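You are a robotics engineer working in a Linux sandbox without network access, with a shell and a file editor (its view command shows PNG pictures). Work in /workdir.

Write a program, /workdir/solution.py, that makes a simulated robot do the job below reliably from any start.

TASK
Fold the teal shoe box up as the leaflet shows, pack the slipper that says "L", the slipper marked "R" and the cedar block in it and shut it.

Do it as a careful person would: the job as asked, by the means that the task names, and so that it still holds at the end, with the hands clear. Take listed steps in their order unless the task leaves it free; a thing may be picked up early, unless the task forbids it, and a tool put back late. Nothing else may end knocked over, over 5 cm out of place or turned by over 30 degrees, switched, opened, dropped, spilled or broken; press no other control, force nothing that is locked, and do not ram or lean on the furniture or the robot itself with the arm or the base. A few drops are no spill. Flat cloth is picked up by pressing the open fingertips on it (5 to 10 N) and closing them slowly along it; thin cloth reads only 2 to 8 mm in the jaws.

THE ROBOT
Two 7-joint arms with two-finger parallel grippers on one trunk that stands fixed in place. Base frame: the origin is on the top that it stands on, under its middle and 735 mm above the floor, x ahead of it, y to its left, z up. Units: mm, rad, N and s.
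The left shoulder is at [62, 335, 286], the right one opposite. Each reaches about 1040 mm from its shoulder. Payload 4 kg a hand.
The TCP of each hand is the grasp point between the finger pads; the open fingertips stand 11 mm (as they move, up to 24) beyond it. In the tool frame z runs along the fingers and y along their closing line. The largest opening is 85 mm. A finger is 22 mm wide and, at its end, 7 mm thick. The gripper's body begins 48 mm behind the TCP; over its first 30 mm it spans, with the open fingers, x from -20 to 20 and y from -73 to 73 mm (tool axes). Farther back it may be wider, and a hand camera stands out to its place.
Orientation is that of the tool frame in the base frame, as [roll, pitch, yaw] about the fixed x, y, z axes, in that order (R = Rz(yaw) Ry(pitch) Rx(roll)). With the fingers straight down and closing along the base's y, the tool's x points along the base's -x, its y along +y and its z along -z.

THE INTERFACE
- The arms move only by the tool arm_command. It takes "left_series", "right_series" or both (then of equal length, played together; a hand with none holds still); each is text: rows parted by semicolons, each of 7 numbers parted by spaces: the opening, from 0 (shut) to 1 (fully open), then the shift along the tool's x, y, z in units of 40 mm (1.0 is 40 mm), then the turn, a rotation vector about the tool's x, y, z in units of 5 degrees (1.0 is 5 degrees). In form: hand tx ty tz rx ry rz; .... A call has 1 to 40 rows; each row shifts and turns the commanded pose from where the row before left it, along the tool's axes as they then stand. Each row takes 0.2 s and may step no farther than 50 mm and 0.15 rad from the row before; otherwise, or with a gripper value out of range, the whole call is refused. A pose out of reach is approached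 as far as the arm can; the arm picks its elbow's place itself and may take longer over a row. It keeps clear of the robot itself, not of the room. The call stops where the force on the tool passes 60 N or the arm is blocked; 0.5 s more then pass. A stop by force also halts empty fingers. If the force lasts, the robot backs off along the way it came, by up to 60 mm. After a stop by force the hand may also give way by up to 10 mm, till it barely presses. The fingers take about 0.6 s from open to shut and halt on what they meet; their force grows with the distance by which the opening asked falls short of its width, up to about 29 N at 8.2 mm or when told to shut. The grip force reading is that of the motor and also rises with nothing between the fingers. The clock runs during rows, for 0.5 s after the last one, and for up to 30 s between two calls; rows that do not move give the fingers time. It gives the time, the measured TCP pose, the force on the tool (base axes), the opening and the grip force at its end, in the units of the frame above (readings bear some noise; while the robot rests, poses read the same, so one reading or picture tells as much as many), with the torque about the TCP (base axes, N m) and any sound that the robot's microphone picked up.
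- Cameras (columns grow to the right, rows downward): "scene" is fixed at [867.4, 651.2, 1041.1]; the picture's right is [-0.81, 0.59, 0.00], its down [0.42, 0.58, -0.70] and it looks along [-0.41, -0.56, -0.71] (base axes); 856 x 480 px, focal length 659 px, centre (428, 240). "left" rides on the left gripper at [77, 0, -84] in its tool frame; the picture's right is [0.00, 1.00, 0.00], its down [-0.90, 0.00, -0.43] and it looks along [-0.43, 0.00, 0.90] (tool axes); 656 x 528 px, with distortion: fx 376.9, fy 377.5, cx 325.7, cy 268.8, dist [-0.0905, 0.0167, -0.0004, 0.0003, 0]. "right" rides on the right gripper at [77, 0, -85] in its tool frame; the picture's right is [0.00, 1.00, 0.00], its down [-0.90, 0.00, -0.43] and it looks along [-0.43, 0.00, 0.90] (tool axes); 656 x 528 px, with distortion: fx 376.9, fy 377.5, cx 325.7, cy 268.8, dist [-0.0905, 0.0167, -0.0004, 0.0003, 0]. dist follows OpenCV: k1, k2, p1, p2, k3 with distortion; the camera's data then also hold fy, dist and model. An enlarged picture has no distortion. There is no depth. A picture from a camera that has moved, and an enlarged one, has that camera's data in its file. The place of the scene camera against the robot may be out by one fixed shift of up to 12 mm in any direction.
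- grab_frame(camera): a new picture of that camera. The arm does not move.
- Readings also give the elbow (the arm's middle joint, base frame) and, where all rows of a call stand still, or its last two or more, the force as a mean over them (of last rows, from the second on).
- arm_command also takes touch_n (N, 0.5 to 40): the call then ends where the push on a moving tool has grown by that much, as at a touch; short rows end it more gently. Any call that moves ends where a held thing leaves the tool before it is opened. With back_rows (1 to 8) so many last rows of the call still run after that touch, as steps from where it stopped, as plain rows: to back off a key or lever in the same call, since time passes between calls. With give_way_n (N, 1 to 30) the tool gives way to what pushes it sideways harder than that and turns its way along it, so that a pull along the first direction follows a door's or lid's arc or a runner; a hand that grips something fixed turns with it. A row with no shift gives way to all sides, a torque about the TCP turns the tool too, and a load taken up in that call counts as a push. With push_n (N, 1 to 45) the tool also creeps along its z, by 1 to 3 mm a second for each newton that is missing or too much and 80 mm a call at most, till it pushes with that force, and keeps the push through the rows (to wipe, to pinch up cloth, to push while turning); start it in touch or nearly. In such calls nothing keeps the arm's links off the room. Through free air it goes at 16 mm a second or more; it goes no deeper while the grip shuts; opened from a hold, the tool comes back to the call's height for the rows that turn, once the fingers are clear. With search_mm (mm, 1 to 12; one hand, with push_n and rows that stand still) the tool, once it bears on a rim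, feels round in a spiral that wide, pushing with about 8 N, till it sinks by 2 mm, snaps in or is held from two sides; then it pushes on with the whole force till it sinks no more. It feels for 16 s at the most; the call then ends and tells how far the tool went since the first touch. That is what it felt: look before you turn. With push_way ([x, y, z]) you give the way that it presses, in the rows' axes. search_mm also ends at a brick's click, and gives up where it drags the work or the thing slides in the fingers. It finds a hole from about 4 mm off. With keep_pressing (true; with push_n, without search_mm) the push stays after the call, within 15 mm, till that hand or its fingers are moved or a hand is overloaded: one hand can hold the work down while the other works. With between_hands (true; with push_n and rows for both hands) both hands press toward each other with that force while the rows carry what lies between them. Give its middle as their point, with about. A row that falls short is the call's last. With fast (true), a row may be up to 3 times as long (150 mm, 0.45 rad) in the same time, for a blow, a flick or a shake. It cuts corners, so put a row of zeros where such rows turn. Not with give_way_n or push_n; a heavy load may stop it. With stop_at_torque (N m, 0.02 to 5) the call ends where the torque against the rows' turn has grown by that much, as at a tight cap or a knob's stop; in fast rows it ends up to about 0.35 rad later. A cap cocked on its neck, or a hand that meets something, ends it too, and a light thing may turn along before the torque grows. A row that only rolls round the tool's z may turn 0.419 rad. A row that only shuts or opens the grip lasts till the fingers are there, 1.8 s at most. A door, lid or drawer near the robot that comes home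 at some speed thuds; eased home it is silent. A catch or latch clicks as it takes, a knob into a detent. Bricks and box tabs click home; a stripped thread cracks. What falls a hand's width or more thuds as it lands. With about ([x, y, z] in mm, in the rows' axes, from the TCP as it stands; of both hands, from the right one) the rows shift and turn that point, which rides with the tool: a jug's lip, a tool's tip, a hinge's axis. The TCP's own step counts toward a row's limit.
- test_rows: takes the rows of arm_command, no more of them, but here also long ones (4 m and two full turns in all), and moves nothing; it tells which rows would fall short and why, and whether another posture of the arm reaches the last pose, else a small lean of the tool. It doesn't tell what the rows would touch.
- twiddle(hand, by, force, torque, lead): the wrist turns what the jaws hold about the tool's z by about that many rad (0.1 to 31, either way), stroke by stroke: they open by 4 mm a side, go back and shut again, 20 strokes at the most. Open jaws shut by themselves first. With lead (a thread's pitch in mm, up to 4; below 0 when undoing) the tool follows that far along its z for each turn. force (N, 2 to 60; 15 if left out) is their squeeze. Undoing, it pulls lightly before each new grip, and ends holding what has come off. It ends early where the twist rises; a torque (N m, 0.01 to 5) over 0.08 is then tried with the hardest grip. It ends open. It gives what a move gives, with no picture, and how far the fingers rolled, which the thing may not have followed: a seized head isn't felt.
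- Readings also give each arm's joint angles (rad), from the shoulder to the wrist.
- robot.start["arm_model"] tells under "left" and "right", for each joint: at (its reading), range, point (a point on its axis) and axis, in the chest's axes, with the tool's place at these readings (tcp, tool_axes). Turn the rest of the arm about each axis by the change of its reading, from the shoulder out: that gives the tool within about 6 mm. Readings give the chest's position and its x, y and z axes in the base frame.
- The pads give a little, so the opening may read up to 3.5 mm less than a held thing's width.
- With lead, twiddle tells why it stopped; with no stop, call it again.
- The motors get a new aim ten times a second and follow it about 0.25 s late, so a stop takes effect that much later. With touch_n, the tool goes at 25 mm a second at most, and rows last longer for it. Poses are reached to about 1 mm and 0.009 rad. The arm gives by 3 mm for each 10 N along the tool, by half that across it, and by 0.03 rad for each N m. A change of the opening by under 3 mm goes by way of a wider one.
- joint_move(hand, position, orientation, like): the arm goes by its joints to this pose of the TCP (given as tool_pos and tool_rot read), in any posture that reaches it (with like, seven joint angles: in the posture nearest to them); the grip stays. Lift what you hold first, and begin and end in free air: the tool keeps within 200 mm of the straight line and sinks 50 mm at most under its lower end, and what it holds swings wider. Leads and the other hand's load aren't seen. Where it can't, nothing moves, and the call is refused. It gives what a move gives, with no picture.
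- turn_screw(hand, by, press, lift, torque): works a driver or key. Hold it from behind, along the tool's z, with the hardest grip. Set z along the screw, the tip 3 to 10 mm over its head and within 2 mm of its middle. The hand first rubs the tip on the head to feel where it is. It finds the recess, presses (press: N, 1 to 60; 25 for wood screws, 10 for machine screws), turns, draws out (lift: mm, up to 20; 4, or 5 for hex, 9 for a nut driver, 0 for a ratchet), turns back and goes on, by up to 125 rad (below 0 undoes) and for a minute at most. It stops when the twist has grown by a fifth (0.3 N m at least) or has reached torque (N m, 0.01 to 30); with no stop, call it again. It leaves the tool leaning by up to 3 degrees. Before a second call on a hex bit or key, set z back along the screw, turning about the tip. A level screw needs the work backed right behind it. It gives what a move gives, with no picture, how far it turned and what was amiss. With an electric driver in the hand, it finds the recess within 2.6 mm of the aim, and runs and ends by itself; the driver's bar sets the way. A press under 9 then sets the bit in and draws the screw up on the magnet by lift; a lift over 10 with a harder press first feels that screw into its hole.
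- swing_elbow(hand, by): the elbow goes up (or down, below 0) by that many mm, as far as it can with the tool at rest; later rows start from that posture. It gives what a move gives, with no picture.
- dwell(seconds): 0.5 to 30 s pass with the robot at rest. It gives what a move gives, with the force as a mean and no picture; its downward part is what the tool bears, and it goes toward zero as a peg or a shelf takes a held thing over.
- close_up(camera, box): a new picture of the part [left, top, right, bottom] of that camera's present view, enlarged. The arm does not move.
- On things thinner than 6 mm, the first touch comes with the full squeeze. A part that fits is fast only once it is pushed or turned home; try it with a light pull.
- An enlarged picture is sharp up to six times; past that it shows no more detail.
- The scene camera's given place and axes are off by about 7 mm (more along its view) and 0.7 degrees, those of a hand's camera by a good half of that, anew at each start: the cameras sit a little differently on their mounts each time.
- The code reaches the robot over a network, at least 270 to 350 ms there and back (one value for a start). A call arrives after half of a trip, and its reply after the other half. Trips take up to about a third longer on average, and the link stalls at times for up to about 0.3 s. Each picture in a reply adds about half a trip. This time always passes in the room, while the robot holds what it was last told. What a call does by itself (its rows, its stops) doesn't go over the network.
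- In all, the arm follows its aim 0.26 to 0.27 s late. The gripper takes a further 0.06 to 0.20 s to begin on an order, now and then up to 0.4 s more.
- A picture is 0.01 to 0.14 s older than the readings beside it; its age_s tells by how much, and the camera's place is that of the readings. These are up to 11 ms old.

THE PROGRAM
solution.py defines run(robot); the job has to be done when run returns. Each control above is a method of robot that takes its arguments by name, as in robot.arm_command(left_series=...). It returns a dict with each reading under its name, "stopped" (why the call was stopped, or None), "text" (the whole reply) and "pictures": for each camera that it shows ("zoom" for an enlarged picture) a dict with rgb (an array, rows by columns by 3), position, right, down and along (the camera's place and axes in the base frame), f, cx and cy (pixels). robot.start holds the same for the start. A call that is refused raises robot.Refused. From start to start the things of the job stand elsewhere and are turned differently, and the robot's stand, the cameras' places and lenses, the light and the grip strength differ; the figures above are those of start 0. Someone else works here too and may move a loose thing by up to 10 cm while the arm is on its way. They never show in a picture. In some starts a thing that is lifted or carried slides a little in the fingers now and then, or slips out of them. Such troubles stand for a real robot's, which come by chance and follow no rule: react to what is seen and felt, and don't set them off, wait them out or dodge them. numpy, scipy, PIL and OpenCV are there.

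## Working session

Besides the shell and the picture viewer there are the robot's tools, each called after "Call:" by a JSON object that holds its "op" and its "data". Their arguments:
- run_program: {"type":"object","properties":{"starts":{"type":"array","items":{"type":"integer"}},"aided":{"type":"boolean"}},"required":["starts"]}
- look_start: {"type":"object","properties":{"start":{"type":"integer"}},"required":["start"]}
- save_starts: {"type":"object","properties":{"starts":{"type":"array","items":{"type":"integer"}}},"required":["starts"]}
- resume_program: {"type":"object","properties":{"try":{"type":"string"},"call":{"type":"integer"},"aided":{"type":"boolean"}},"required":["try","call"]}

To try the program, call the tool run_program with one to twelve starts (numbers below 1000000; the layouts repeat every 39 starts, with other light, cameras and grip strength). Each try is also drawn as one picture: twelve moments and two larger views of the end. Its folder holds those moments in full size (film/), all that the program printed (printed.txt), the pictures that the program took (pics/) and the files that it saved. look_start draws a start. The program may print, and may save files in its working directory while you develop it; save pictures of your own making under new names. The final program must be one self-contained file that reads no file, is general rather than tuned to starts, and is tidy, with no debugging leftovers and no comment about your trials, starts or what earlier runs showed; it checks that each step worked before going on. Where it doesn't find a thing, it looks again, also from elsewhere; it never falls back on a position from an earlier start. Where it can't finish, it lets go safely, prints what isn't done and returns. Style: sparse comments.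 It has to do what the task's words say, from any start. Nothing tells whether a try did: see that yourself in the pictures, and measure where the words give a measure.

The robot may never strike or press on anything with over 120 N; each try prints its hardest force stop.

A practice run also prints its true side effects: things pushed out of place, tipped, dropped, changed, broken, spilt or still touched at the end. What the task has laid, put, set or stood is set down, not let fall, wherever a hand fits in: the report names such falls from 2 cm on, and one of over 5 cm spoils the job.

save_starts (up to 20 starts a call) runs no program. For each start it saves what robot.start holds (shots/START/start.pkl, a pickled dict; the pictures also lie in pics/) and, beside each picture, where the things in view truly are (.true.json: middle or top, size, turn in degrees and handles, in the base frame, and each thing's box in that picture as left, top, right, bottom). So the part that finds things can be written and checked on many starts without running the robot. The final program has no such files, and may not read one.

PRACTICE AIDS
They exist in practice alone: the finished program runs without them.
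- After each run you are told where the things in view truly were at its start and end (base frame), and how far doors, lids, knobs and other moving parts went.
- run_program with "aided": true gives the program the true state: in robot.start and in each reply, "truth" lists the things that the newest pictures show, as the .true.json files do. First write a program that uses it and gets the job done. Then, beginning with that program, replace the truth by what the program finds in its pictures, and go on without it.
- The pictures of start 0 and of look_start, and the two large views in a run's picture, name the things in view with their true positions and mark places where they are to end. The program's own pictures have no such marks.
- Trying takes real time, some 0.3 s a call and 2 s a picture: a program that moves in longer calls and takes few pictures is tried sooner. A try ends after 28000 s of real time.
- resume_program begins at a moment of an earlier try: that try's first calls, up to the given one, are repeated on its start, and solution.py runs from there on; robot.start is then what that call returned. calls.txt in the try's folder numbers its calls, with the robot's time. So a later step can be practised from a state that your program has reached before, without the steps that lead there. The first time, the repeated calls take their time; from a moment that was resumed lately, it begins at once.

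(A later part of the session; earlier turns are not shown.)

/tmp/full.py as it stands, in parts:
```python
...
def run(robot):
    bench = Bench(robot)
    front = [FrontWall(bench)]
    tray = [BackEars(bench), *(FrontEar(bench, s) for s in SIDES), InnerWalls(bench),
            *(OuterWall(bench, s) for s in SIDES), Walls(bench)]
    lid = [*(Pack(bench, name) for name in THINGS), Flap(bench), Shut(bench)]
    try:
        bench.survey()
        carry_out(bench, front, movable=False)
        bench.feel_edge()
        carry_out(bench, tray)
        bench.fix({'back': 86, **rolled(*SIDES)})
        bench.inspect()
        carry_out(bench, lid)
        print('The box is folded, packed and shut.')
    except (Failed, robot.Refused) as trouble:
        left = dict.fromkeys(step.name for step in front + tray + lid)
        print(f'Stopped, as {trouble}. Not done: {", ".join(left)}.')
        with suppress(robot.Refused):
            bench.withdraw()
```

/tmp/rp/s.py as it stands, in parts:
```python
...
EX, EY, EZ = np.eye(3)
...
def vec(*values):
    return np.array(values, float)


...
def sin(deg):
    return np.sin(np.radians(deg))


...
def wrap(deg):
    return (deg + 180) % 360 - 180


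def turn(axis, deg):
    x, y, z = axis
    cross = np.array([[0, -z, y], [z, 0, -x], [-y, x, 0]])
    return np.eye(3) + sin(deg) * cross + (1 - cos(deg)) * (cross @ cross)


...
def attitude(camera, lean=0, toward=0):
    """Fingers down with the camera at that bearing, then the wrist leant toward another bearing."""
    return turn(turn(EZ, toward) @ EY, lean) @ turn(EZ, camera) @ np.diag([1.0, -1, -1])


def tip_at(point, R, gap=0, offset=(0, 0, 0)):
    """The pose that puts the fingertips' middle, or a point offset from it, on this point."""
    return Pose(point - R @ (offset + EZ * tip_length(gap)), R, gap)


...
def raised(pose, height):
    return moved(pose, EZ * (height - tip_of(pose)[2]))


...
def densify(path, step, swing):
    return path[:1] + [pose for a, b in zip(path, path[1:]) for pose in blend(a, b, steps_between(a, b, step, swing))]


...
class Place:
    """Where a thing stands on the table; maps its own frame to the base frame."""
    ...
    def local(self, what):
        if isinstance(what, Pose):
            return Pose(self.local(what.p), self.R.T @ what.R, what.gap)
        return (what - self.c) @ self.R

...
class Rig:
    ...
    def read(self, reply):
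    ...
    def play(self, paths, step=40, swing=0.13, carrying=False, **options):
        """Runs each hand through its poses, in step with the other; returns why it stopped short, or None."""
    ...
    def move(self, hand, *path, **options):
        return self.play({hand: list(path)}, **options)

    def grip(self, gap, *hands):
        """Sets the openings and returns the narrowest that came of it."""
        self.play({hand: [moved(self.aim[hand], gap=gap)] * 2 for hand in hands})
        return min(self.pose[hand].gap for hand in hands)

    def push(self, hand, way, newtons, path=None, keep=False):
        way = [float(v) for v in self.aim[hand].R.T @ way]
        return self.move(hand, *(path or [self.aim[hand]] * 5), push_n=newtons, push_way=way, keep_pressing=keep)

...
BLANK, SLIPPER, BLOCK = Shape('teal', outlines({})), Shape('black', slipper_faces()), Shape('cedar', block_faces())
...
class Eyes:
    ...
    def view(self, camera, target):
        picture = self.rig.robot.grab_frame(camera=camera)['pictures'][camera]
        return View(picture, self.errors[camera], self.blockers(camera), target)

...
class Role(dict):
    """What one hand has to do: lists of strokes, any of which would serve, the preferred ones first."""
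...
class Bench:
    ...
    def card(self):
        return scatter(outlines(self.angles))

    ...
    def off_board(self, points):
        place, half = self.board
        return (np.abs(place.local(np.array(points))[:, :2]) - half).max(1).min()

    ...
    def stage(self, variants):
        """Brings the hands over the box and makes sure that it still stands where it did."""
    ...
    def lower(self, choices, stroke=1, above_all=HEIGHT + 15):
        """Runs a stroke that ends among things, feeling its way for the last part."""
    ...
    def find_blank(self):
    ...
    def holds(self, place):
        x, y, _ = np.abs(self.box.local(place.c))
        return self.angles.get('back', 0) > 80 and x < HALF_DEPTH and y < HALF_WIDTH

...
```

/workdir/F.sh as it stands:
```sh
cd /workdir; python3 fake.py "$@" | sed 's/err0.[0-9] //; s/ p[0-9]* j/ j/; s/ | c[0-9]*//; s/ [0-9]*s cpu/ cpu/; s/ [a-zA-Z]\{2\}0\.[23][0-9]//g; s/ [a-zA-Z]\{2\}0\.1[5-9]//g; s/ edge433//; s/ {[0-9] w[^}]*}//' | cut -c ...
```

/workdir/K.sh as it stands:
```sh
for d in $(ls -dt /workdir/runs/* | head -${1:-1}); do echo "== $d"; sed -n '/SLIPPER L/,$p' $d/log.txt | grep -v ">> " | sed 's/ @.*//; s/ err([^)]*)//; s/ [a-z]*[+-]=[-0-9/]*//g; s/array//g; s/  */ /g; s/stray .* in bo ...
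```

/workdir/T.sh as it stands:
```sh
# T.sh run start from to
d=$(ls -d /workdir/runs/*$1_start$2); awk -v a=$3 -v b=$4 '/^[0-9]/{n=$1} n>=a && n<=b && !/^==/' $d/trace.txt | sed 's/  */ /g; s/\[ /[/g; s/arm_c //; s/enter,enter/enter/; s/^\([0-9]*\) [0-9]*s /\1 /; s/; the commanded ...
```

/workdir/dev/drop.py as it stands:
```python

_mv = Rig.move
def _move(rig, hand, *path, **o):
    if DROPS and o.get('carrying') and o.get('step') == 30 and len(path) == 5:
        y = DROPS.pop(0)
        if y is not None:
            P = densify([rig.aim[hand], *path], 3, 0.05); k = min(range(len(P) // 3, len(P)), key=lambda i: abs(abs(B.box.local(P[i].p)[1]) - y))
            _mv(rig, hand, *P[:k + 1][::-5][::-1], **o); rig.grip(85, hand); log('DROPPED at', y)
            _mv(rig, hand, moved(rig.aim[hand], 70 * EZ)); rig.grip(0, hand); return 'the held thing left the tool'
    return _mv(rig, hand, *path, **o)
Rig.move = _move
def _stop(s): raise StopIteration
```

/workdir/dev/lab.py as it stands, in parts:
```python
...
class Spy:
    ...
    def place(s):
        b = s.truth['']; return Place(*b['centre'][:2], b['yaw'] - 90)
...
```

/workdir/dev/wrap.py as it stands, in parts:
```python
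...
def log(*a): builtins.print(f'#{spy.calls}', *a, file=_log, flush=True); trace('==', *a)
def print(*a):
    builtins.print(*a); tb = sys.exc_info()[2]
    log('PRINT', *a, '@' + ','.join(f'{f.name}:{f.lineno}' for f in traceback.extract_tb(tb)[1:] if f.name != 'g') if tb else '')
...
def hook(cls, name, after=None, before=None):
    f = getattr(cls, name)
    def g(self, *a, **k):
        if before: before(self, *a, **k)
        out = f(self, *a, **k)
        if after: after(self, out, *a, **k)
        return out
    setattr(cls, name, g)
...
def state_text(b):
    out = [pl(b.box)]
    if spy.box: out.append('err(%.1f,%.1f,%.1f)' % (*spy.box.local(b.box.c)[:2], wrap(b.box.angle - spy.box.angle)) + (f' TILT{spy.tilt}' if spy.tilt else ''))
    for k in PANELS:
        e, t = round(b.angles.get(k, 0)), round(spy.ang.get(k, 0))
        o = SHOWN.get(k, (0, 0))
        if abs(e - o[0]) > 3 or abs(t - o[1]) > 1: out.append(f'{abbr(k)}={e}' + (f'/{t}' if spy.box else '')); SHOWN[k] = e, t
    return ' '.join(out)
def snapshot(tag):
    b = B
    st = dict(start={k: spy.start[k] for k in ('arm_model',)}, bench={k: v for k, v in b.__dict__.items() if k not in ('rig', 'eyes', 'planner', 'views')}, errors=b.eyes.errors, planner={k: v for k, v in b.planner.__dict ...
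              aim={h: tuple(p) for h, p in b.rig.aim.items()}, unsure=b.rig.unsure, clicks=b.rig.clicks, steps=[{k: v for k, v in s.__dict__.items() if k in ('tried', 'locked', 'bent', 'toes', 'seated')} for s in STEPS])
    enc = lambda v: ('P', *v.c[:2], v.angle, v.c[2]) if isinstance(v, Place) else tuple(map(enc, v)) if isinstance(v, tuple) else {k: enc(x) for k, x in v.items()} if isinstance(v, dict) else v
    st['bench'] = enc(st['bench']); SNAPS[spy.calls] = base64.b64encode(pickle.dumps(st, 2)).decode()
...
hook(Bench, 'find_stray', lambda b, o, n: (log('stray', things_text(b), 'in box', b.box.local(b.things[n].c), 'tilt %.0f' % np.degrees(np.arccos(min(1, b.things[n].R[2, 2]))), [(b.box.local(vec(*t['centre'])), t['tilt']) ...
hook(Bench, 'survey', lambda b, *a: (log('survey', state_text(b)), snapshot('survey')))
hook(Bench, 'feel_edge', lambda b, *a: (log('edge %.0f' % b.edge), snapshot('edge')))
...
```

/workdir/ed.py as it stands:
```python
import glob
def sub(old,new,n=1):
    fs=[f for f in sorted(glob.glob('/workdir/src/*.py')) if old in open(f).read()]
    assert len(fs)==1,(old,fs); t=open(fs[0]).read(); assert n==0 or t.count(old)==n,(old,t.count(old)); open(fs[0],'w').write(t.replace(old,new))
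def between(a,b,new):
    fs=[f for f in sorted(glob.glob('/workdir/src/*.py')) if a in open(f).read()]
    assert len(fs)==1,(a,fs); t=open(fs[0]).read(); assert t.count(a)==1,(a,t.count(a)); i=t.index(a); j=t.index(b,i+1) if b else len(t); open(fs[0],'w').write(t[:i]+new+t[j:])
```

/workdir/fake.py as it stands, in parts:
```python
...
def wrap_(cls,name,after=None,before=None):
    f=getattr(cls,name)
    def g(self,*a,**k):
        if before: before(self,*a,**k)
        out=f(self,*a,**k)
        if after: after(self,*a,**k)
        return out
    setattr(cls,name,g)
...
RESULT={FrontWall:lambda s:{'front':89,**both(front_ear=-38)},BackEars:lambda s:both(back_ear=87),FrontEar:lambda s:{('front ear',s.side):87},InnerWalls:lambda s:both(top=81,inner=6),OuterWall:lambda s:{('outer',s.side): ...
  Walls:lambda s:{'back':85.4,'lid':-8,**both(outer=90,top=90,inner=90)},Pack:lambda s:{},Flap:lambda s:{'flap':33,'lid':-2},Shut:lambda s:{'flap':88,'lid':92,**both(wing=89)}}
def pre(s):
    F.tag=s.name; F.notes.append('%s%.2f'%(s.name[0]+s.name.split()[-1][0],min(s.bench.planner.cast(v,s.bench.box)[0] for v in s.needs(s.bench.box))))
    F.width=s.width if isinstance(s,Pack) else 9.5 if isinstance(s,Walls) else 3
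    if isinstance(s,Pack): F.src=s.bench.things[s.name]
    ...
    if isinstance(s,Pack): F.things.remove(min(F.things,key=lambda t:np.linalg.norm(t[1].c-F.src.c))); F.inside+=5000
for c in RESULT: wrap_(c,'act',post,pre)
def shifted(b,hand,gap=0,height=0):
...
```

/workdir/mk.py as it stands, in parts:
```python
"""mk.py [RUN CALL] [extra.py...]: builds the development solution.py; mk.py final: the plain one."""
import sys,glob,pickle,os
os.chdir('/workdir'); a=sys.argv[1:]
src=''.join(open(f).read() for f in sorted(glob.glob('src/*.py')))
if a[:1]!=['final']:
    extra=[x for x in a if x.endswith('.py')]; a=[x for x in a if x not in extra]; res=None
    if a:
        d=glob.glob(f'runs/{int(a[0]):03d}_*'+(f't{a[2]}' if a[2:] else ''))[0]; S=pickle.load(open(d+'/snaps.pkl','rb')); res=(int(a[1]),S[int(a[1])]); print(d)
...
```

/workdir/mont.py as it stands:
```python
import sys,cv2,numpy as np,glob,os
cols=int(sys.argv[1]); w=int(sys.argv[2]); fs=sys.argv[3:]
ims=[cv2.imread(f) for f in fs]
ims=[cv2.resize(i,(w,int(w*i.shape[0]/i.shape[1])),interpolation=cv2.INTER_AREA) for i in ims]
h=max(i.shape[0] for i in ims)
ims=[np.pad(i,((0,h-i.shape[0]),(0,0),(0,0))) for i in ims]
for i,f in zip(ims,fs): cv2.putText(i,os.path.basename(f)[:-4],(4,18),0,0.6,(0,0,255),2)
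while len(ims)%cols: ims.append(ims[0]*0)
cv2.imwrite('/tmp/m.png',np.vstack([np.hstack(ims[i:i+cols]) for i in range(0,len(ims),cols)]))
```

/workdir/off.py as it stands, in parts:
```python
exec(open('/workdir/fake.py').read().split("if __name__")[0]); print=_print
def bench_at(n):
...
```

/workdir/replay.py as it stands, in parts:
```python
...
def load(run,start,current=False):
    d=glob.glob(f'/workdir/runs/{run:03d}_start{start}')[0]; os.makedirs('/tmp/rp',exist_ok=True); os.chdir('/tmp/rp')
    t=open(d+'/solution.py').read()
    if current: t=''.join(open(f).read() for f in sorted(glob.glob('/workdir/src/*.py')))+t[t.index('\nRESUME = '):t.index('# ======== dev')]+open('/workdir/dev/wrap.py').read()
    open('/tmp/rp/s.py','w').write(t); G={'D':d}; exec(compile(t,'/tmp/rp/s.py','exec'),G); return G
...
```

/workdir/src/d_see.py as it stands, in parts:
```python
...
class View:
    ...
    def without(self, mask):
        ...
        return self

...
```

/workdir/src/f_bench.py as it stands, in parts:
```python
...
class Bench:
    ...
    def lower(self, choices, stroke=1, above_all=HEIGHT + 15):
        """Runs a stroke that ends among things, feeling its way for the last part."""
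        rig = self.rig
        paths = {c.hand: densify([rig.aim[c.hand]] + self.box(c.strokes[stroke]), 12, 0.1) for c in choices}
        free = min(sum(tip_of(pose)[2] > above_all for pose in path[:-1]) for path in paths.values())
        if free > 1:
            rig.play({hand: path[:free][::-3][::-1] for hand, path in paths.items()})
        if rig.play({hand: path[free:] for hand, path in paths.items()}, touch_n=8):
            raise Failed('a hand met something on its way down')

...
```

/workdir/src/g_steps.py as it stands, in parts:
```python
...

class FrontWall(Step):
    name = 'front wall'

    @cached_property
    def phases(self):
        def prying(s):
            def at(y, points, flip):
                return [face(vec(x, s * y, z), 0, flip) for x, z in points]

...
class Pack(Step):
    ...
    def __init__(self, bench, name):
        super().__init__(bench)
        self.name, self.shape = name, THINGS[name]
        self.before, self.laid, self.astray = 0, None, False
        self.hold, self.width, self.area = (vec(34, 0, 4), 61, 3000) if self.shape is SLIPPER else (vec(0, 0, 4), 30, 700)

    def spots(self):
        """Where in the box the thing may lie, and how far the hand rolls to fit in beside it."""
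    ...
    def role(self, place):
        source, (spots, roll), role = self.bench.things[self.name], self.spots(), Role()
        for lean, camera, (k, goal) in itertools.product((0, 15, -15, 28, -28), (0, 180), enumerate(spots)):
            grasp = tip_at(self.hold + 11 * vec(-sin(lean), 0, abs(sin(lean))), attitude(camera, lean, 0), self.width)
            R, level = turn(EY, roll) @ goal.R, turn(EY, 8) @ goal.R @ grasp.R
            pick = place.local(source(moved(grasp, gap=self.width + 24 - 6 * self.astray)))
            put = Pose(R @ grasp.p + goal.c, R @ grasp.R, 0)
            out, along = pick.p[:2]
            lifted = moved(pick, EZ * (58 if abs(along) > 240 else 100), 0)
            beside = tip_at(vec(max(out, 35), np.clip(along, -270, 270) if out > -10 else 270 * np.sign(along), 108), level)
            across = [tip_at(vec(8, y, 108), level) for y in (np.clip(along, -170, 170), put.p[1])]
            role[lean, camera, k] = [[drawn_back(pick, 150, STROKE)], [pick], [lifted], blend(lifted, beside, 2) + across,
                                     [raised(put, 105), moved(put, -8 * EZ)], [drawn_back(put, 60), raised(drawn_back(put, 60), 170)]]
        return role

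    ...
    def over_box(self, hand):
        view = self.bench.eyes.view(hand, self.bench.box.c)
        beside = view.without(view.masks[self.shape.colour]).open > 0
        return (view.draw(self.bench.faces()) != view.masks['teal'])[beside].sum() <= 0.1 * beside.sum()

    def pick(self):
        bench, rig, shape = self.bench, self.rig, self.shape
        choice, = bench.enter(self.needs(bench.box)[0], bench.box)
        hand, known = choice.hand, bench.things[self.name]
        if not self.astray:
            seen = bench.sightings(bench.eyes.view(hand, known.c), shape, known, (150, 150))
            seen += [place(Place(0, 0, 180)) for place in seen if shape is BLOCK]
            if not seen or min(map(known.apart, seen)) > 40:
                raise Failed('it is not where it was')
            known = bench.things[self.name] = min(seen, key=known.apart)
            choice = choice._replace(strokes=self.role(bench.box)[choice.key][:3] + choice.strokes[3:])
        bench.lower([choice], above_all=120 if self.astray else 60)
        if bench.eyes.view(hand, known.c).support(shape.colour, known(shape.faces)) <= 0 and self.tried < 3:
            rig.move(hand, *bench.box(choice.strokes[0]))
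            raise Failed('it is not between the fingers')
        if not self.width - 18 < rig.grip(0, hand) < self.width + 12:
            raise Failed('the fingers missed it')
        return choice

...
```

Call:
{"op": "resume_program", "data": {"try": "056_start8", "call": 212, "aided": true}}

```text
start 8: the program ran to its end; ended at 998 s after 229 calls; force stops 0; side effects: none; picture: runs/060_start8/film.png
truly, at the start (base frame, mm): teal shoe box middle [299.0, -83.0, 2.0], turned 81.0 degrees; slipper middle [334.0, 324.0, 25.0], turned 178.0 degrees; teal shoe box inside top [295.0, -82.0, 3.0], turned 81.0 degrees; slipper middle [339.0, 418.0, 25.0], turned 175.0 degrees; cedar block middle [201.0, 378.0, 17.0], turned 91.0 degrees; teal shoe box right front ear middle [428.0, 38.0, 2.0], turned to -0.0 degrees (shut 90.0, open 0.0); teal shoe box right outer wall middle [321.0, 61.0, 2.0], turned to 0.0 degrees (shut 90.0, open 0.0); teal shoe box right wall top middle [327.0, 100.0, 2.0], turned to 0.0 degrees (shut 90.0, open 0.0); teal shoe box right inner wall middle [333.0, 139.0, 2.0], turned to 0.0 degrees (shut 90.0, open 0.0); teal shoe box front wall middle [408.0, -99.0, 2.0], turned to 0.0 degrees (shut 90.0, open 0.0); white work board middle [291.0, 373.0, 4.0], turned 87.0 degrees; teal shoe box right back ear middle [212.0, 71.0, 2.0], turned to 0.0 degrees (shut 90.0, open 0.0); teal shoe box back wall middle [189.0, -66.0, 2.0], turned to -0.0 degrees (shut 90.0, open 0.0); teal shoe box right lid wing middle [99.0, 74.0, 2.0], turned to 0.0 degrees (shut 90.0, open 0.0); teal shoe box left front ear middle [386.0, -236.0, 2.0], turned to -0.0 degrees (shut 90.0, open 0.0); teal shoe box left outer wall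 middle [277.0, -226.0, 2.0], turned to 0.0 degrees (shut 90.0, open 0.0)
truly, at the end (base frame, mm): teal shoe box right wall top middle [342.0, 106.0, 74.0], turned to 94.8 degrees (shut 90.0, open 0.0); teal shoe box left wall top middle [343.0, -105.0, 74.0], turned to 94.8 degrees (shut 90.0, open 0.0); teal shoe box right lid wing middle [338.0, 98.0, 44.0], turned to 89.2 degrees (shut 90.0, open 0.0); teal shoe box left lid wing middle [339.0, -97.0, 44.0], turned to 88.8 degrees (shut 90.0, open 0.0); teal shoe box left front ear middle [384.0, -105.0, 38.0], turned to 89.6 degrees (shut 90.0, open 0.0); teal shoe box right front ear middle [383.0, 106.0, 38.0], turned to 89.6 degrees (shut 90.0, open 0.0); teal shoe box right outer wall middle [342.0, 109.0, 38.0], turned to 89.6 degrees (shut 90.0, open 0.0); teal shoe box left outer wall middle [343.0, -108.0, 38.0], turned to 89.6 degrees (shut 90.0, open 0.0); teal shoe box right inner wall middle [342.0, 102.0, 38.0], turned to 84.7 degrees (shut 90.0, open 0.0); teal shoe box left inner wall middle [343.0, -101.0, 38.0], turned to 85.0 degrees (shut 90.0, open 0.0); teal shoe box lid middle [338.0, 0.0, 72.0], turned to 94.5 degrees (shut 90.0, open 0.0); teal shoe box front wall middle [417.0, 1.0, 38.0], turned to 88.7 degrees (shut 90.0, open 0.0); teal shoe box tuck flap middle [412.0, 1.0, 37.0], turned to 84.8 degrees (shut 90.0, open 0.0); teal shoe box back wall middle [267.0, 0.0, 38.0], turned to 87.2 degrees (shut 90.0, open 0.0); white work board middle [291.0, 373.0, 4.0], turned 87.0 degrees
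truly, parts that move: teal shoe box right front ear turns from 90 (shut) to 0 (open) degrees: -0 at the start, -0 to 89.6 on the way, 89.6 at the end; teal shoe box right outer wall turns from 90 (shut) to 0 (open) degrees: 0 at the start, 0 to 89.7 on the way, 89.6 at the end; teal shoe box right wall top turns from 90 (shut) to 0 (open) degrees: 0 at the start, 0 to 94.8 on the way, 94.8 at the end; teal shoe box right inner wall turns from 90 (shut) to 0 (open) degrees: 0 at the start, 0 to 84.8 on the way, 84.7 at the end; teal shoe box front wall turns from 90 (shut) to 0 (open) degrees: 0 at the start, 0 to 88.8 on the way, 88.7 at the end; teal shoe box right back ear turns from 90 (shut) to 0 (open) degrees: 0 at the start, 0 to 89.6 on the way, 89.6 at the end; teal shoe box back wall turns from 90 (shut) to 0 (open) degrees: -0 at the start, -0 to 87.3 on the way, 87.2 at the end; teal shoe box right lid wing turns from 90 (shut) to 0 (open) degrees: 0 at the start, -0.3 to 93 on the way, 89.2 at the end
slipper L: it slipped out of the fingers
slipper R: it slipped out of the fingers
cedar block: it slipped out of the fingers
cedar block: it does not go into the box
The box is folded, packed and shut.
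```

```bash
cd /workdir && sh K.sh
```

```text
== /workdir/runs/060_start8
#218 499s SLIPPER L 
#227 DROPPED at 85
#229 PRINT slipper L: it slipped out of the fingers
#236 look s0.96 (355,-61,14.7) in 0 0
#246 stray [ 67.7 380.6 8. ] tilt 0 [(([ 67.9, 380.9, 25. ]), 0), (([106.1, 467. , 25. ]), 0)]
#246 557s SLIPPER L 1
#260 look s0.97 (354,-61,14.8) front=86/88 back=86/86 in 4365 0
#260 593s SLIPPER R 
#268 DROPPED at 50
#270 PRINT slipper R: it slipped out of the fingers
#277 look s0.96 (354,-61,14.8) in 4394 0
#287 stray [ 84.3 336.8 8. ] tilt 0 [(([-29.3, 0.3, 20. ]), 0), (([ 85.2, 336.2, 26. ]), 8)]
#287 651s SLIPPER R 1
#301 look s0.95 (354,-61,14.8) in 10002 0
#301 686s CEDAR BLOCK 
#310 DROPPED at 85
#312 PRINT cedar block: it slipped out of the fingers
#320 look s0.94 (354,-61,14.8) in 9900 0
#329 stray [-36.2 463.5 8. ] tilt 0 [(([-34.6, 462. , 17. ]), 0)]
#329 749s CEDAR BLOCK 1
#332 REFUSED joint_move act,pick,enter,enter,travel,jump it found no way there; nothing moved
#341 PRINT cedar block: it does not go into the box
#352 look s0.96 (354,-61,14.8) in 9959 0
#355 things k(198,377,-88.4) e(0,2,-180)
#355 813s CEDAR BLOCK 2
#372 look s0.96 (359,-60,16.5) in 8664 1597
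#372 853s TUCK FLAP 
#389 look s0.97 (358,-59,16.8) flap=33/33
#389 SHIFT to (345,0,-0.0)
#400 look s0.96 (343,-0,0.3)
#400 903s SHUTTING THE LID 
#441 look s0.89 (343,1,0.4) lid=93/94 flap=88/85
#441 PRINT The box is folded, packed and shut. 
#441 end 997s cpu 11
```

```bash
cd /workdir && sh T.sh 060 8 218 226; sh T.sh 060 8 265 267; sh T.sh 060 8 307 309; sh T.sh 060 8 329 341;  sh T.sh 060 8 362 367
```

```text
219 act,pick,enter,park,enter,travel,_move r [-25.2 -272.1 338.7] g85.3 F[-0.6 -0. -0.5] 
220 act,pick,enter,travel,_move l [80.9 375.9 166.7] g85.1 F[0.7 0.1 0.7] 
222 act,pick,lower l [56.2 382.2 65.8] g85.1 F[0.3 0.5 0.4] 
223 act,pick,lower l [43.9 386.2 22.3] g85.1 F[0.3 0. 0.3] {'touch_n': 8} 
 support 6618 of 6881
225 act,pick,grip l [42.3 386.7 15.5] g63.0 F[0.6 0.5 0.1] 
226 act,_move l [42.6 363.7 76.2] g0.0 F[-0.3 -0.7 0.1] ['stopped in row 10 (left hand): the held thing left the tool
266 act,pick,grip l [73.7 480.1 15.9] g63.0 F[-0.2 -0.6 -0.9] 
267 act,_move l [72.1 265.6 107.4] g0.0 F[-1.2 0.5 0.3] ['stopped in row 33 (left hand): the held thing left the tool
308 act,pick,grip r [-34. 464.7 13.6] g30.1 F[-0.7 0.7 0.8] 
309 act,_move r [-23.9 439.7 77.3] g0.1 F[0.8 -0.5 -0.8] ['stopped in row 8 (right hand): the held thing left the tool
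330 act,pick,enter,park,enter,travel,_move l [147. 365.9 339.6] g85.2 F[-0.4 0.1 -0.1] 
331 act,pick,enter,travel,_move r [-0.2 70.3 330.6] g85.3 F[-0.1 -0.5 0.6] 
333 joint act,pick,enter,travel,jump r [-45.1 425.4 171.5] g85.3 F[0.7 0.4 -0.1] 
334 act,pick,enter,travel,_move r [-45.1 425.2 171.5] g85.3 F[0.6 -0.9 -0.3] 
335 act,pick,lower r [-43.2 437.7 128.7] g48.4 F[-0.2 -0.1 0.5] 
336 act,pick,lower r [-35.2 464.8 17.4] g48.4 F[-0.1 -0.4 0.4] {'touch_n': 8} 
 support 1597 of 2065
338 act,pick,grip r [-35.1 465.3 15.8] g30.1 F[0.2 -0.1 0.2] 
339 act,_move r [8. -45.6 110.7] g30.1 F[-0.4 1. -0.7] 
341 act,_move r [-35.8 465.9 73. ] g30.1 F[1.4 0.6 0.2] 
362 act,pick,lower r [-37.3 463.9 17.2] g54.4 F[-0.3 -0.7 0. ] {'touch_n': 8} 
 support 1982 of 2138
364 act,pick,grip r [-36.9 464.9 14.2] g29.8 F[0.1 -0.5 0. ] 
365 act,_move r [7.7 -45.9 110.4] g29.8 F[-0.7 -0.5 0.6] 
366 act,_move r [-22.3 -39.2 26.4] g29.8 F[-0.6 -0.9 0.8] {'touch_n': 3} ["stopped in row 13 (right hand): touch
367 act,grip r [-22. -39.4 27.2] g38.7 F[0.3 -0.4 0.6] 
```

```bash
cd /workdir && cat > /tmp/e.py <<'EOF'
exec(open('/workdir/ed.py').read())
sub("view.without(view.masks[self.shape.colour]).open","view.without(view.masks['black'] | view.masks[self.shape.colour]).open")
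EOF
python3 /tmp/e.py; echo "DROPS=[85,None,50,None,85]" > dev/d1.py; python3 mk.py 56 $(grep -B1 "SLIPPER L $" runs/056_start49/log.txt | head -1 | sed 's/#\([0-9]*\).*/\1/' | tee /tmp/c) 49 dev/drop.py dev/d1.py; cat /tmp/c
```

```text
runs/056_start49
214
```

Call:
{"op": "resume_program", "data": {"try": "056_start49", "call": 214, "aided": true}}

```text
start 49: the program ran to its end; ended at 1019 s after 223 calls; force stops 0; side effects: party sandal r was dropped, not set down; slipper was let fall 6 cm into its place; picture: runs/061_start49/film.png
truly, at the start (base frame, mm): teal shoe box middle [274.0, -207.0, 2.0], turned 71.0 degrees; slipper middle [258.0, 275.0, 25.0], turned -21.0 degrees; teal shoe box inside top [270.0, -205.0, 3.0], turned 71.0 degrees; slipper middle [223.0, 189.0, 25.0], turned -24.0 degrees; cedar block middle [366.0, 181.0, 17.0], turned -108.0 degrees; teal shoe box right front ear middle [423.0, -112.0, 2.0], turned to -0.0 degrees (shut 90.0, open 0.0); teal shoe box right inner wall middle [348.0, 5.0, 2.0], turned to 0.0 degrees (shut 90.0, open 0.0); white work board middle [282.0, 215.0, 4.0], turned -112.0 degrees; teal shoe box front wall middle [377.0, -243.0, 2.0], turned to 0.0 degrees (shut 90.0, open 0.0); teal shoe box right outer wall middle [322.0, -70.0, 2.0], turned to 0.0 degrees (shut 90.0, open 0.0); teal shoe box right wall top middle [335.0, -32.0, 2.0], turned to 0.0 degrees (shut 90.0, open 0.0); teal shoe box left front ear middle [330.0, -374.0, 2.0], turned to -0.0 degrees (shut 90.0, open 0.0); teal shoe box right back ear middle [217.0, -39.0, 2.0], turned to 0.0 degrees (shut 90.0, open 0.0); teal shoe box back wall middle [169.0, -170.0, 2.0], turned to -0.0 degrees (shut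 90.0, open 0.0); teal shoe box left outer wall middle [225.0, -343.0, 2.0], turned to 0.0 degrees (shut 90.0, open 0.0)
truly, at the end (base frame, mm): teal shoe box middle [387.0, -129.0, 2.0], turned 89.0 degrees; slipper middle [357.0, -126.0, 20.0], turned 90.0 degrees; teal shoe box inside top [383.0, -129.0, 3.0], turned 89.0 degrees; slipper middle [403.0, -59.0, 66.0], turned -63.0 degrees; cedar block middle [366.0, 181.0, 17.0], turned -108.0 degrees; teal shoe box tuck flap middle [292.0, -127.0, 251.0], turned to 0.0 degrees (shut 90.0, open 0.0); teal shoe box right lid wing middle [304.0, -2.0, 148.0], turned to 0.2 degrees (shut 90.0, open 0.0); teal shoe box lid middle [301.0, -127.0, 147.0], turned to -0.3 degrees (shut 90.0, open 0.0); teal shoe box right wall top middle [389.0, -23.0, 74.0], turned to 94.5 degrees (shut 90.0, open 0.0); teal shoe box left lid wing middle [298.0, -252.0, 148.0], turned to -1.3 degrees (shut 90.0, open 0.0); teal shoe box right inner wall middle [389.0, -27.0, 38.0], turned to 84.9 degrees (shut 90.0, open 0.0); teal shoe box right outer wall middle [389.0, -20.0, 38.0], turned to 89.6 degrees (shut 90.0, open 0.0); teal shoe box front wall middle [461.0, -130.0, 38.0], turned to 89.5 degrees (shut 90.0, open 0.0); teal shoe box left wall top middle [385.0, -234.0, 74.0], turned to 94.2 degrees (shut 90.0, open 0.0); teal shoe box back wall middle [310.0, -127.0, 38.0], turned to 85.5 degrees (shut 90.0, open 0.0); teal shoe box left inner wall middle [385.0, -230.0, 38.0], turned to 85.2 degrees (shut 90.0, open 0.0)
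truly, parts that move: teal shoe box right front ear turns from 90 (shut) to 0 (open) degrees: -0 at the start, -78.8 to 167.2 on the way, 89.6 at the end; teal shoe box right inner wall turns from 90 (shut) to 0 (open) degrees: 0 at the start, 0 to 108.7 on the way, 84.9 at the end; teal shoe box front wall turns from 90 (shut) to 0 (open) degrees: 0 at the start, 0 to 162.4 on the way, 89.5 at the end; teal shoe box right outer wall turns from 90 (shut) to 0 (open) degrees: 0 at the start, 0 to 90 on the way, 89.6 at the end; teal shoe box right wall top turns from 90 (shut) to 0 (open) degrees: 0 at the start, 0 to 155.7 on the way, 94.5 at the end; teal shoe box left front ear turns from 90 (shut) to 0 (open) degrees: -0 at the start, -78.8 to 167.5 on the way, 89.6 at the end; teal shoe box right back ear turns from 90 (shut) to 0 (open) degrees: 0 at the start, 0 to 170.7 on the way, 89.6 at the end; teal shoe box back wall turns from 90 (shut) to 0 (open) degrees: -0 at the start, -0.4 to 91.5 on the way, 85.5 at the end
slipper L: it slipped out of the fingers
slipper R: it slipped out of the fingers
slipper R: a hand met something on its way down
slipper R: a hand met something on its way down
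slipper R: a hand met something on its way down
slipper R: a hand met something on its way down
slipper R: a hand met something on its way down
slipper R: a hand met something on its way down
Stopped, as 7 attempts have failed. Not done: slipper R, cedar block, tuck flap, shutting the lid.
```

```bash
cd /workdir && sh K.sh; python3 mont.py 2 800 shots/36/pics/*scene.png shots/36/pics/*left.png shots/36/pics/*right.png
```

```text
== /workdir/runs/061_start49
#220 511s SLIPPER L 
#229 DROPPED at 85
#231 PRINT slipper L: it slipped out of the fingers
#237 look s0.88 (379,-148,0.3) front=86/90 back=86/86 in 3880 0
#247 stray [ 9.8 55.4 41. ] tilt 33 [(([ 9. , 44.8, 58. ]), 33), (([-154.5, 337.6, 25. ]), 0)]
#247 570s SLIPPER L 1
#263 look s0.93 (379,-147,0.5) in 4119 0
#273 stray [-28.4 0.2 0. ] tilt 0 [(([-29. , 0.5, 20. ]), 0), (([-152.8, 337.6, 25. ]), 0)]
#273 637s SLIPPER R 
#282 DROPPED at 50
#284 PRINT slipper R: it slipped out of the fingers
#290 look s0.90 (379,-148,0.5) in 6932 0
#300 stray [17.6 83.1 54.1] tilt 45 [(([-28.9, 0.8, 20. ]), 0), (([18.7, 70.3, 67. ]), 47)]
#300 701s SLIPPER R 1
#303 PRINT slipper R: a hand met something on its way down
#311 look s0.89 (382,-144,-0.1) in 6953 0
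#321 stray [16.8 83.1 54.2] tilt 46 [(([-28.7, 1.3, 20. ]), 0), (([17.2, 69.4, 66. ]), 47)]
#321 749s SLIPPER R 2
#325 PRINT slipper R: a hand met something on its way down
#333 look s0.91 (383,-142,-0.6) in 6949 0
#343 stray [16.4 83.3 54.3] tilt 46 [(([-28.7, 1.3, 20. ]), 0), (([17.6, 69.8, 66. ]), 47)]
#343 801s SLIPPER R 3
#347 PRINT slipper R: a hand met something on its way down
#355 look s0.91 (384,-137,-1.0) in 6945 0
#365 stray [15.8 83.6 53.8] tilt 46 [(([-29.2, 1.4, 20. ]), 0), (([16.6, 69.2, 66. ]), 47)]
#365 853s SLIPPER R 4
#369 PRINT slipper R: a hand met something on its way down
#377 look s0.92 (385,-133,-1.0) in 6884 0
#387 stray [15.1 83.8 53.7] tilt 46 [(([-28.9, 1.8, 20. ]), 0), (([16. , 69.6, 66. ]), 47)]
#387 906s SLIPPER R 5
#391 PRINT slipper R: a hand met something on its way down
#399 look s0.93 (386,-130,-1.1) in 6887 0
#409 stray [14.9 83.2 54.3] tilt 46 [(([-28.7, 1.1, 20. ]), 0), (([16. , 68.9, 66. ]), 47)]
#409 957s SLIPPER R 6
#415 PRINT slipper R: a hand met something on its way down
#423 look s0.90 (386,-128,-1.1) in 6911 0
#433 stray [14.5 83.2 53.6] tilt 46 [(([-28.9, 1.3, 20. ]), 0), (([15.9, 69.1, 66. ]), 47)]
#433 PRINT Stopped, as 7 attempts have failed. Not done: slipper R, cedar block, tuck flap, shutting the lid.
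#437 end 1018s cpu 18
```

View /tmp/m.png

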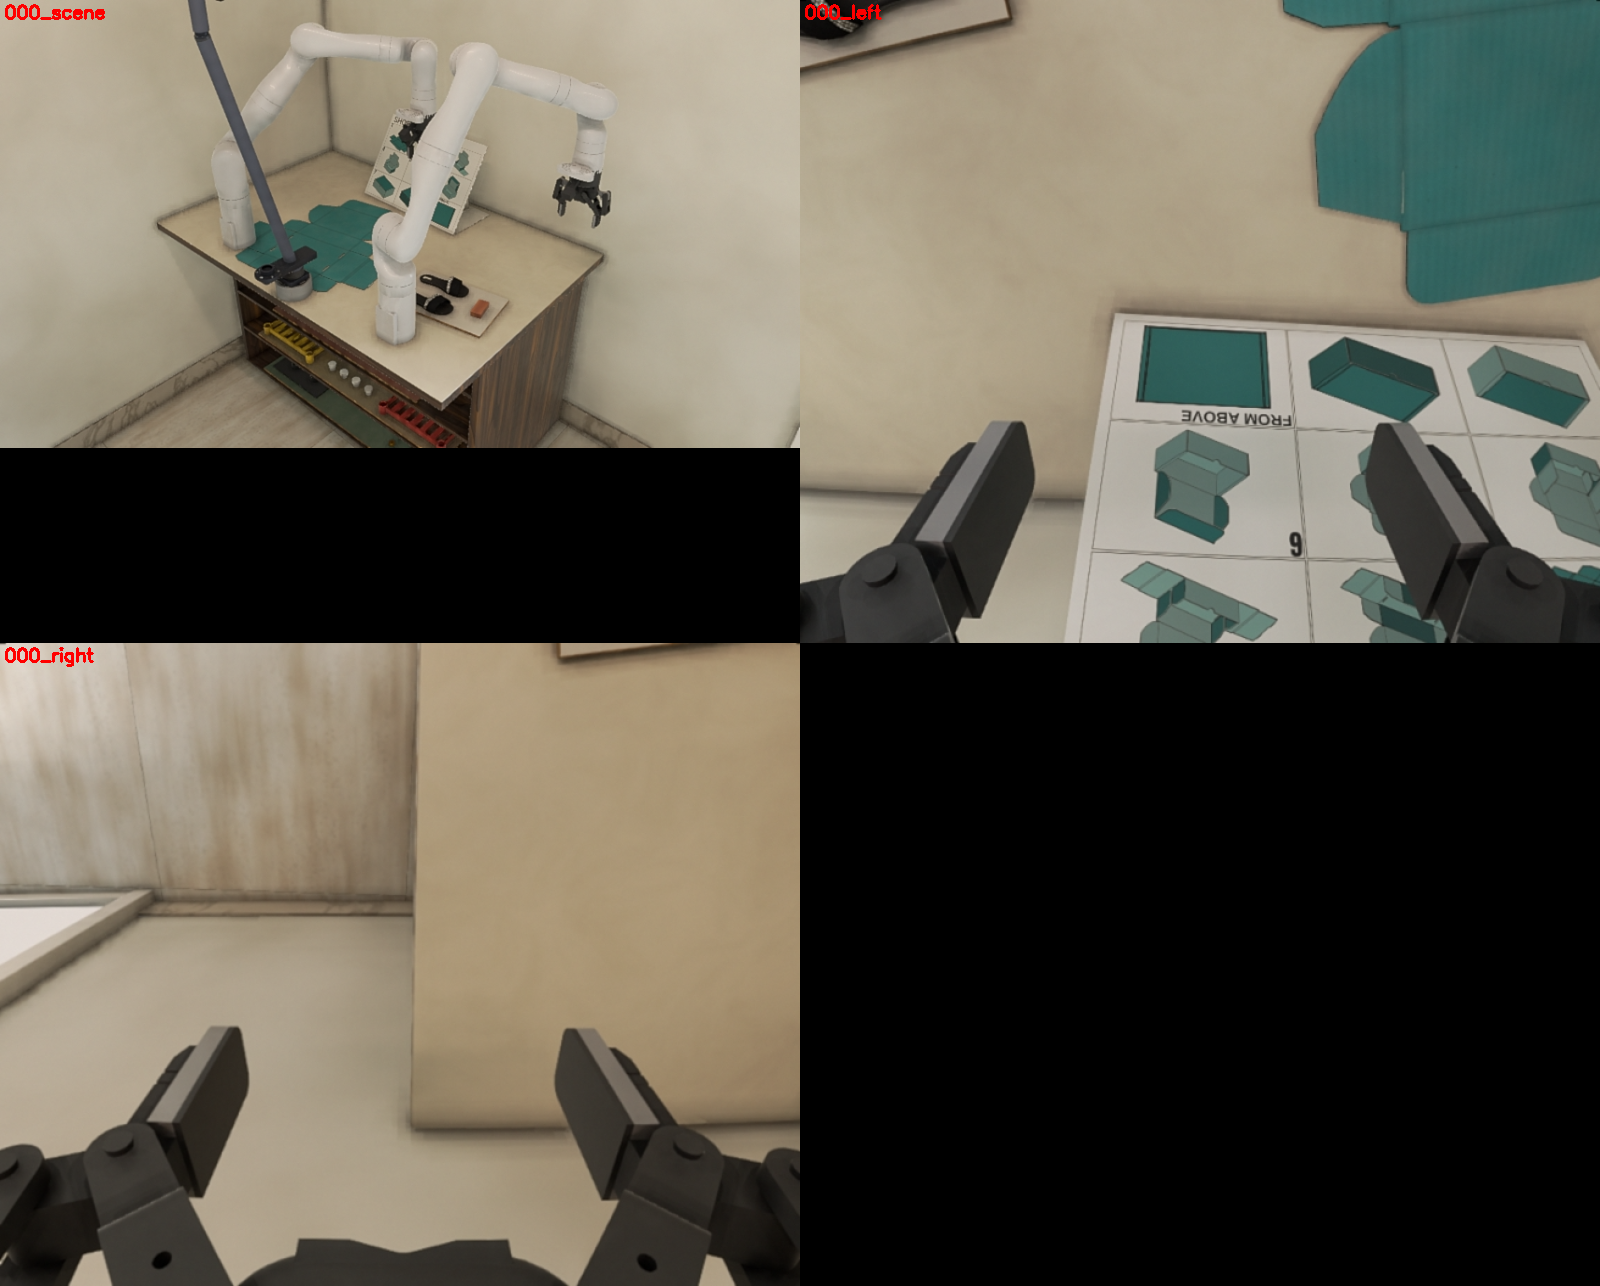

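```bash
cd /workdir && cat > /tmp/e.py <<'EOF'
exec(open('/workdir/ed.py').read())
sub('''        self.hold, self.width, self.area = (vec(34, 0, 4), 61, 3000) if self.shape is SLIPPER else (vec(0, 0, 4), 30, 700)
''','''        self.area = 3000 if self.shape is SLIPPER else 700

    def hold(self):
        """Where to grip, and the width there. A slipper is taken by its strap, unless that hangs down into the box."""
        if self.shape is BLOCK:
            return vec(0, 0, 4), 30
        strap = self.bench.things[self.name](Place(34, 0, 0))
        return (vec(-20, 0, -3), 38) if self.bench.holds(strap) and strap.R[2, 0] < -0.3 else (vec(34, 0, 4), 61)
''')
sub('''        source, (spots, roll), role = self.bench.things[self.name], self.spots(), Role()''','''        source, (spots, roll), (hold, width), role = self.bench.things[self.name], self.spots(), self.hold(), Role()''')
sub("tip_at(self.hold + 11 * vec(-sin(lean), 0, abs(sin(lean))), attitude(camera, lean, 0), self.width)","tip_at(hold + 11 * vec(-sin(lean), 0, abs(sin(lean))), attitude(camera, lean, 0), width)")
sub("gap=self.width + 24","gap=width + 24")
sub("        if not self.width - 18 < rig.grip(0, hand) < self.width + 12:","        if not -18 < rig.grip(0, hand) - self.hold()[1] < 12:")
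sub('''        if rig.play({hand: path[free:] for hand, path in paths.items()}, touch_n=8):
''','''        stopped = rig.play({hand: path[free:] for hand, path in paths.items()}, touch_n=8)
        if stopped and any(np.linalg.norm(rig.pose[hand].p - path[-1].p) > 5 for hand, path in paths.items()):
''')
sub('''class FrontWall(Step):''','''class Turn(Step):
    """Turns the flat blank under the fingertips till its front wall points away from the robot."""
    name, tries, MIDDLE, RADIUS = 'turning the blank', 8, vec(-75, 0, 0), 310

    def places(self):
        """The blank is first drawn in so far that, as it turns, it reaches no farther out than it does now."""
        bench, box = self.bench, self.bench.box
        middle, farthest = box(self.MIDDLE), box(bench.card())[:, 0].max()
        x = max(200, farthest - self.RADIUS)
        pivot = max((vec(x, y, 0) for y in range(-300, 301, 20)),
                    key=lambda point: min(bench.off_board([point]) - self.RADIUS, 30) - abs(point[1]) / 10)
        angles = box.angle - np.linspace(0, np.clip(wrap(box.angle), -90, 90), 19)
        return [Place(*pivot[:2], angle)(Place(*-self.MIDDLE)) for angle in angles]

    def act(self):
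        bench, rig, places = self.bench, self.rig, self.places()
        poses = [tip_at(self.MIDDLE + 9 * EZ, attitude(camera), 75) for camera in range(0, 360, 45)]
        role = Role({k: [[raised(pose, 150)], [pose], [bench.box.local(place(pose)) for place in places]]
                     for k, pose in enumerate(poses)})
        choice, = bench.stage([[role]])
        bench.lower([choice], above_all=45)
        rig.push(choice.hand, -EZ, 10)
        pressing = bench.box.local(rig.aim[choice.hand])
        rig.push(choice.hand, -EZ, 10, densify([place(pressing) for place in [bench.box] + places], 10, 0.1))
        rig.move(choice.hand, raised(rig.aim[choice.hand], 150))

    def review(self):
        self.bench.find_blank()

    def done(self):
        return abs(wrap(self.bench.box.angle)) < (20 if self.tried else 45)


class FrontWall(Step):''')
sub("front = [FrontWall(bench)]","front = [Turn(bench), FrontWall(bench)]")
t=open('/workdir/fake.py').read()
t=t.replace("F.width=s.width if","F.width=s.hold()[1] if")
t=t.replace("for c in RESULT: wrap_","wrap_(Turn,'act',lambda s:(setattr(F,'box',s.places()[-1]),F.notes.append('turn(%d,%d,%d)'%(*F.box.c[:2],F.box.angle))),lambda s:setattr(F,'tag','turn'))\nfor c in RESULT: wrap_")
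open('/workdir/fake.py','w').write(t)
t=open('/workdir/dev/wrap.py').read()
t=t.replace("hook(Bench, 'survey',","hook(Turn, 'review', lambda s, *a: (log('turned', state_text(B)), snapshot('t')))\nhook(Bench, 'survey',")
open('/workdir/dev/wrap.py','w').write(t)
EOF
python3 /tmp/e.py; sh F.sh 36; python3 - <<'EOF'
import json,glob
import numpy as np
for s in range(39):
    T={}
    for f in glob.glob(f'/workdir/shots/{s}/pics/*.true.json'):
        for t in json.load(open(f))['things']: T[t['name']]=t
    print(s,round(T['teal shoe box']['yaw']-90),end='; ')
    if s==36: print([(n,t.get('centre'),t.get('size'),t.get('yaw')) for n,t in T.items() if 'teal' not in n])
EOF
```

```text
36 (154,124,-170) turn(226,66,-79) turn(275,140,0) ->(365,135,0) sR0.00 ->(345,0,0) j1 cpu21 y-643
0 8; 1 32; 2 -6; 3 -1; 4 19; 5 29; 6 1; 7 7; 8 -9; 9 29; 10 -19; 11 -18; 12 9; 13 51; 14 13; 15 -13; 16 20; 17 11; 18 11; 19 -5; 20 19; 21 31; 22 20; 23 -3; 24 -20; 25 1; 26 -16; 27 -6; 28 -15; 29 10; 30 28; 31 -14; 32 1; 33 14; 34 28; 35 -21; 36 -170; [('slipper', [193.0, -318.0, 25.0], [152.0, 64.0, 34.0], -83.0), ('cedar block', [259.0, -445.0, 17.0], [60.0, 30.0, 17.0], -167.0), ('box leaflet', [636.0, 53.0, 133.0], [420.0, 193.0, 265.0], -93.0), ('white work board', [246.0, -356.0, 4.0], [180.0, 270.0, 8.0], -171.0)]
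37 24; 38 -20; 
```

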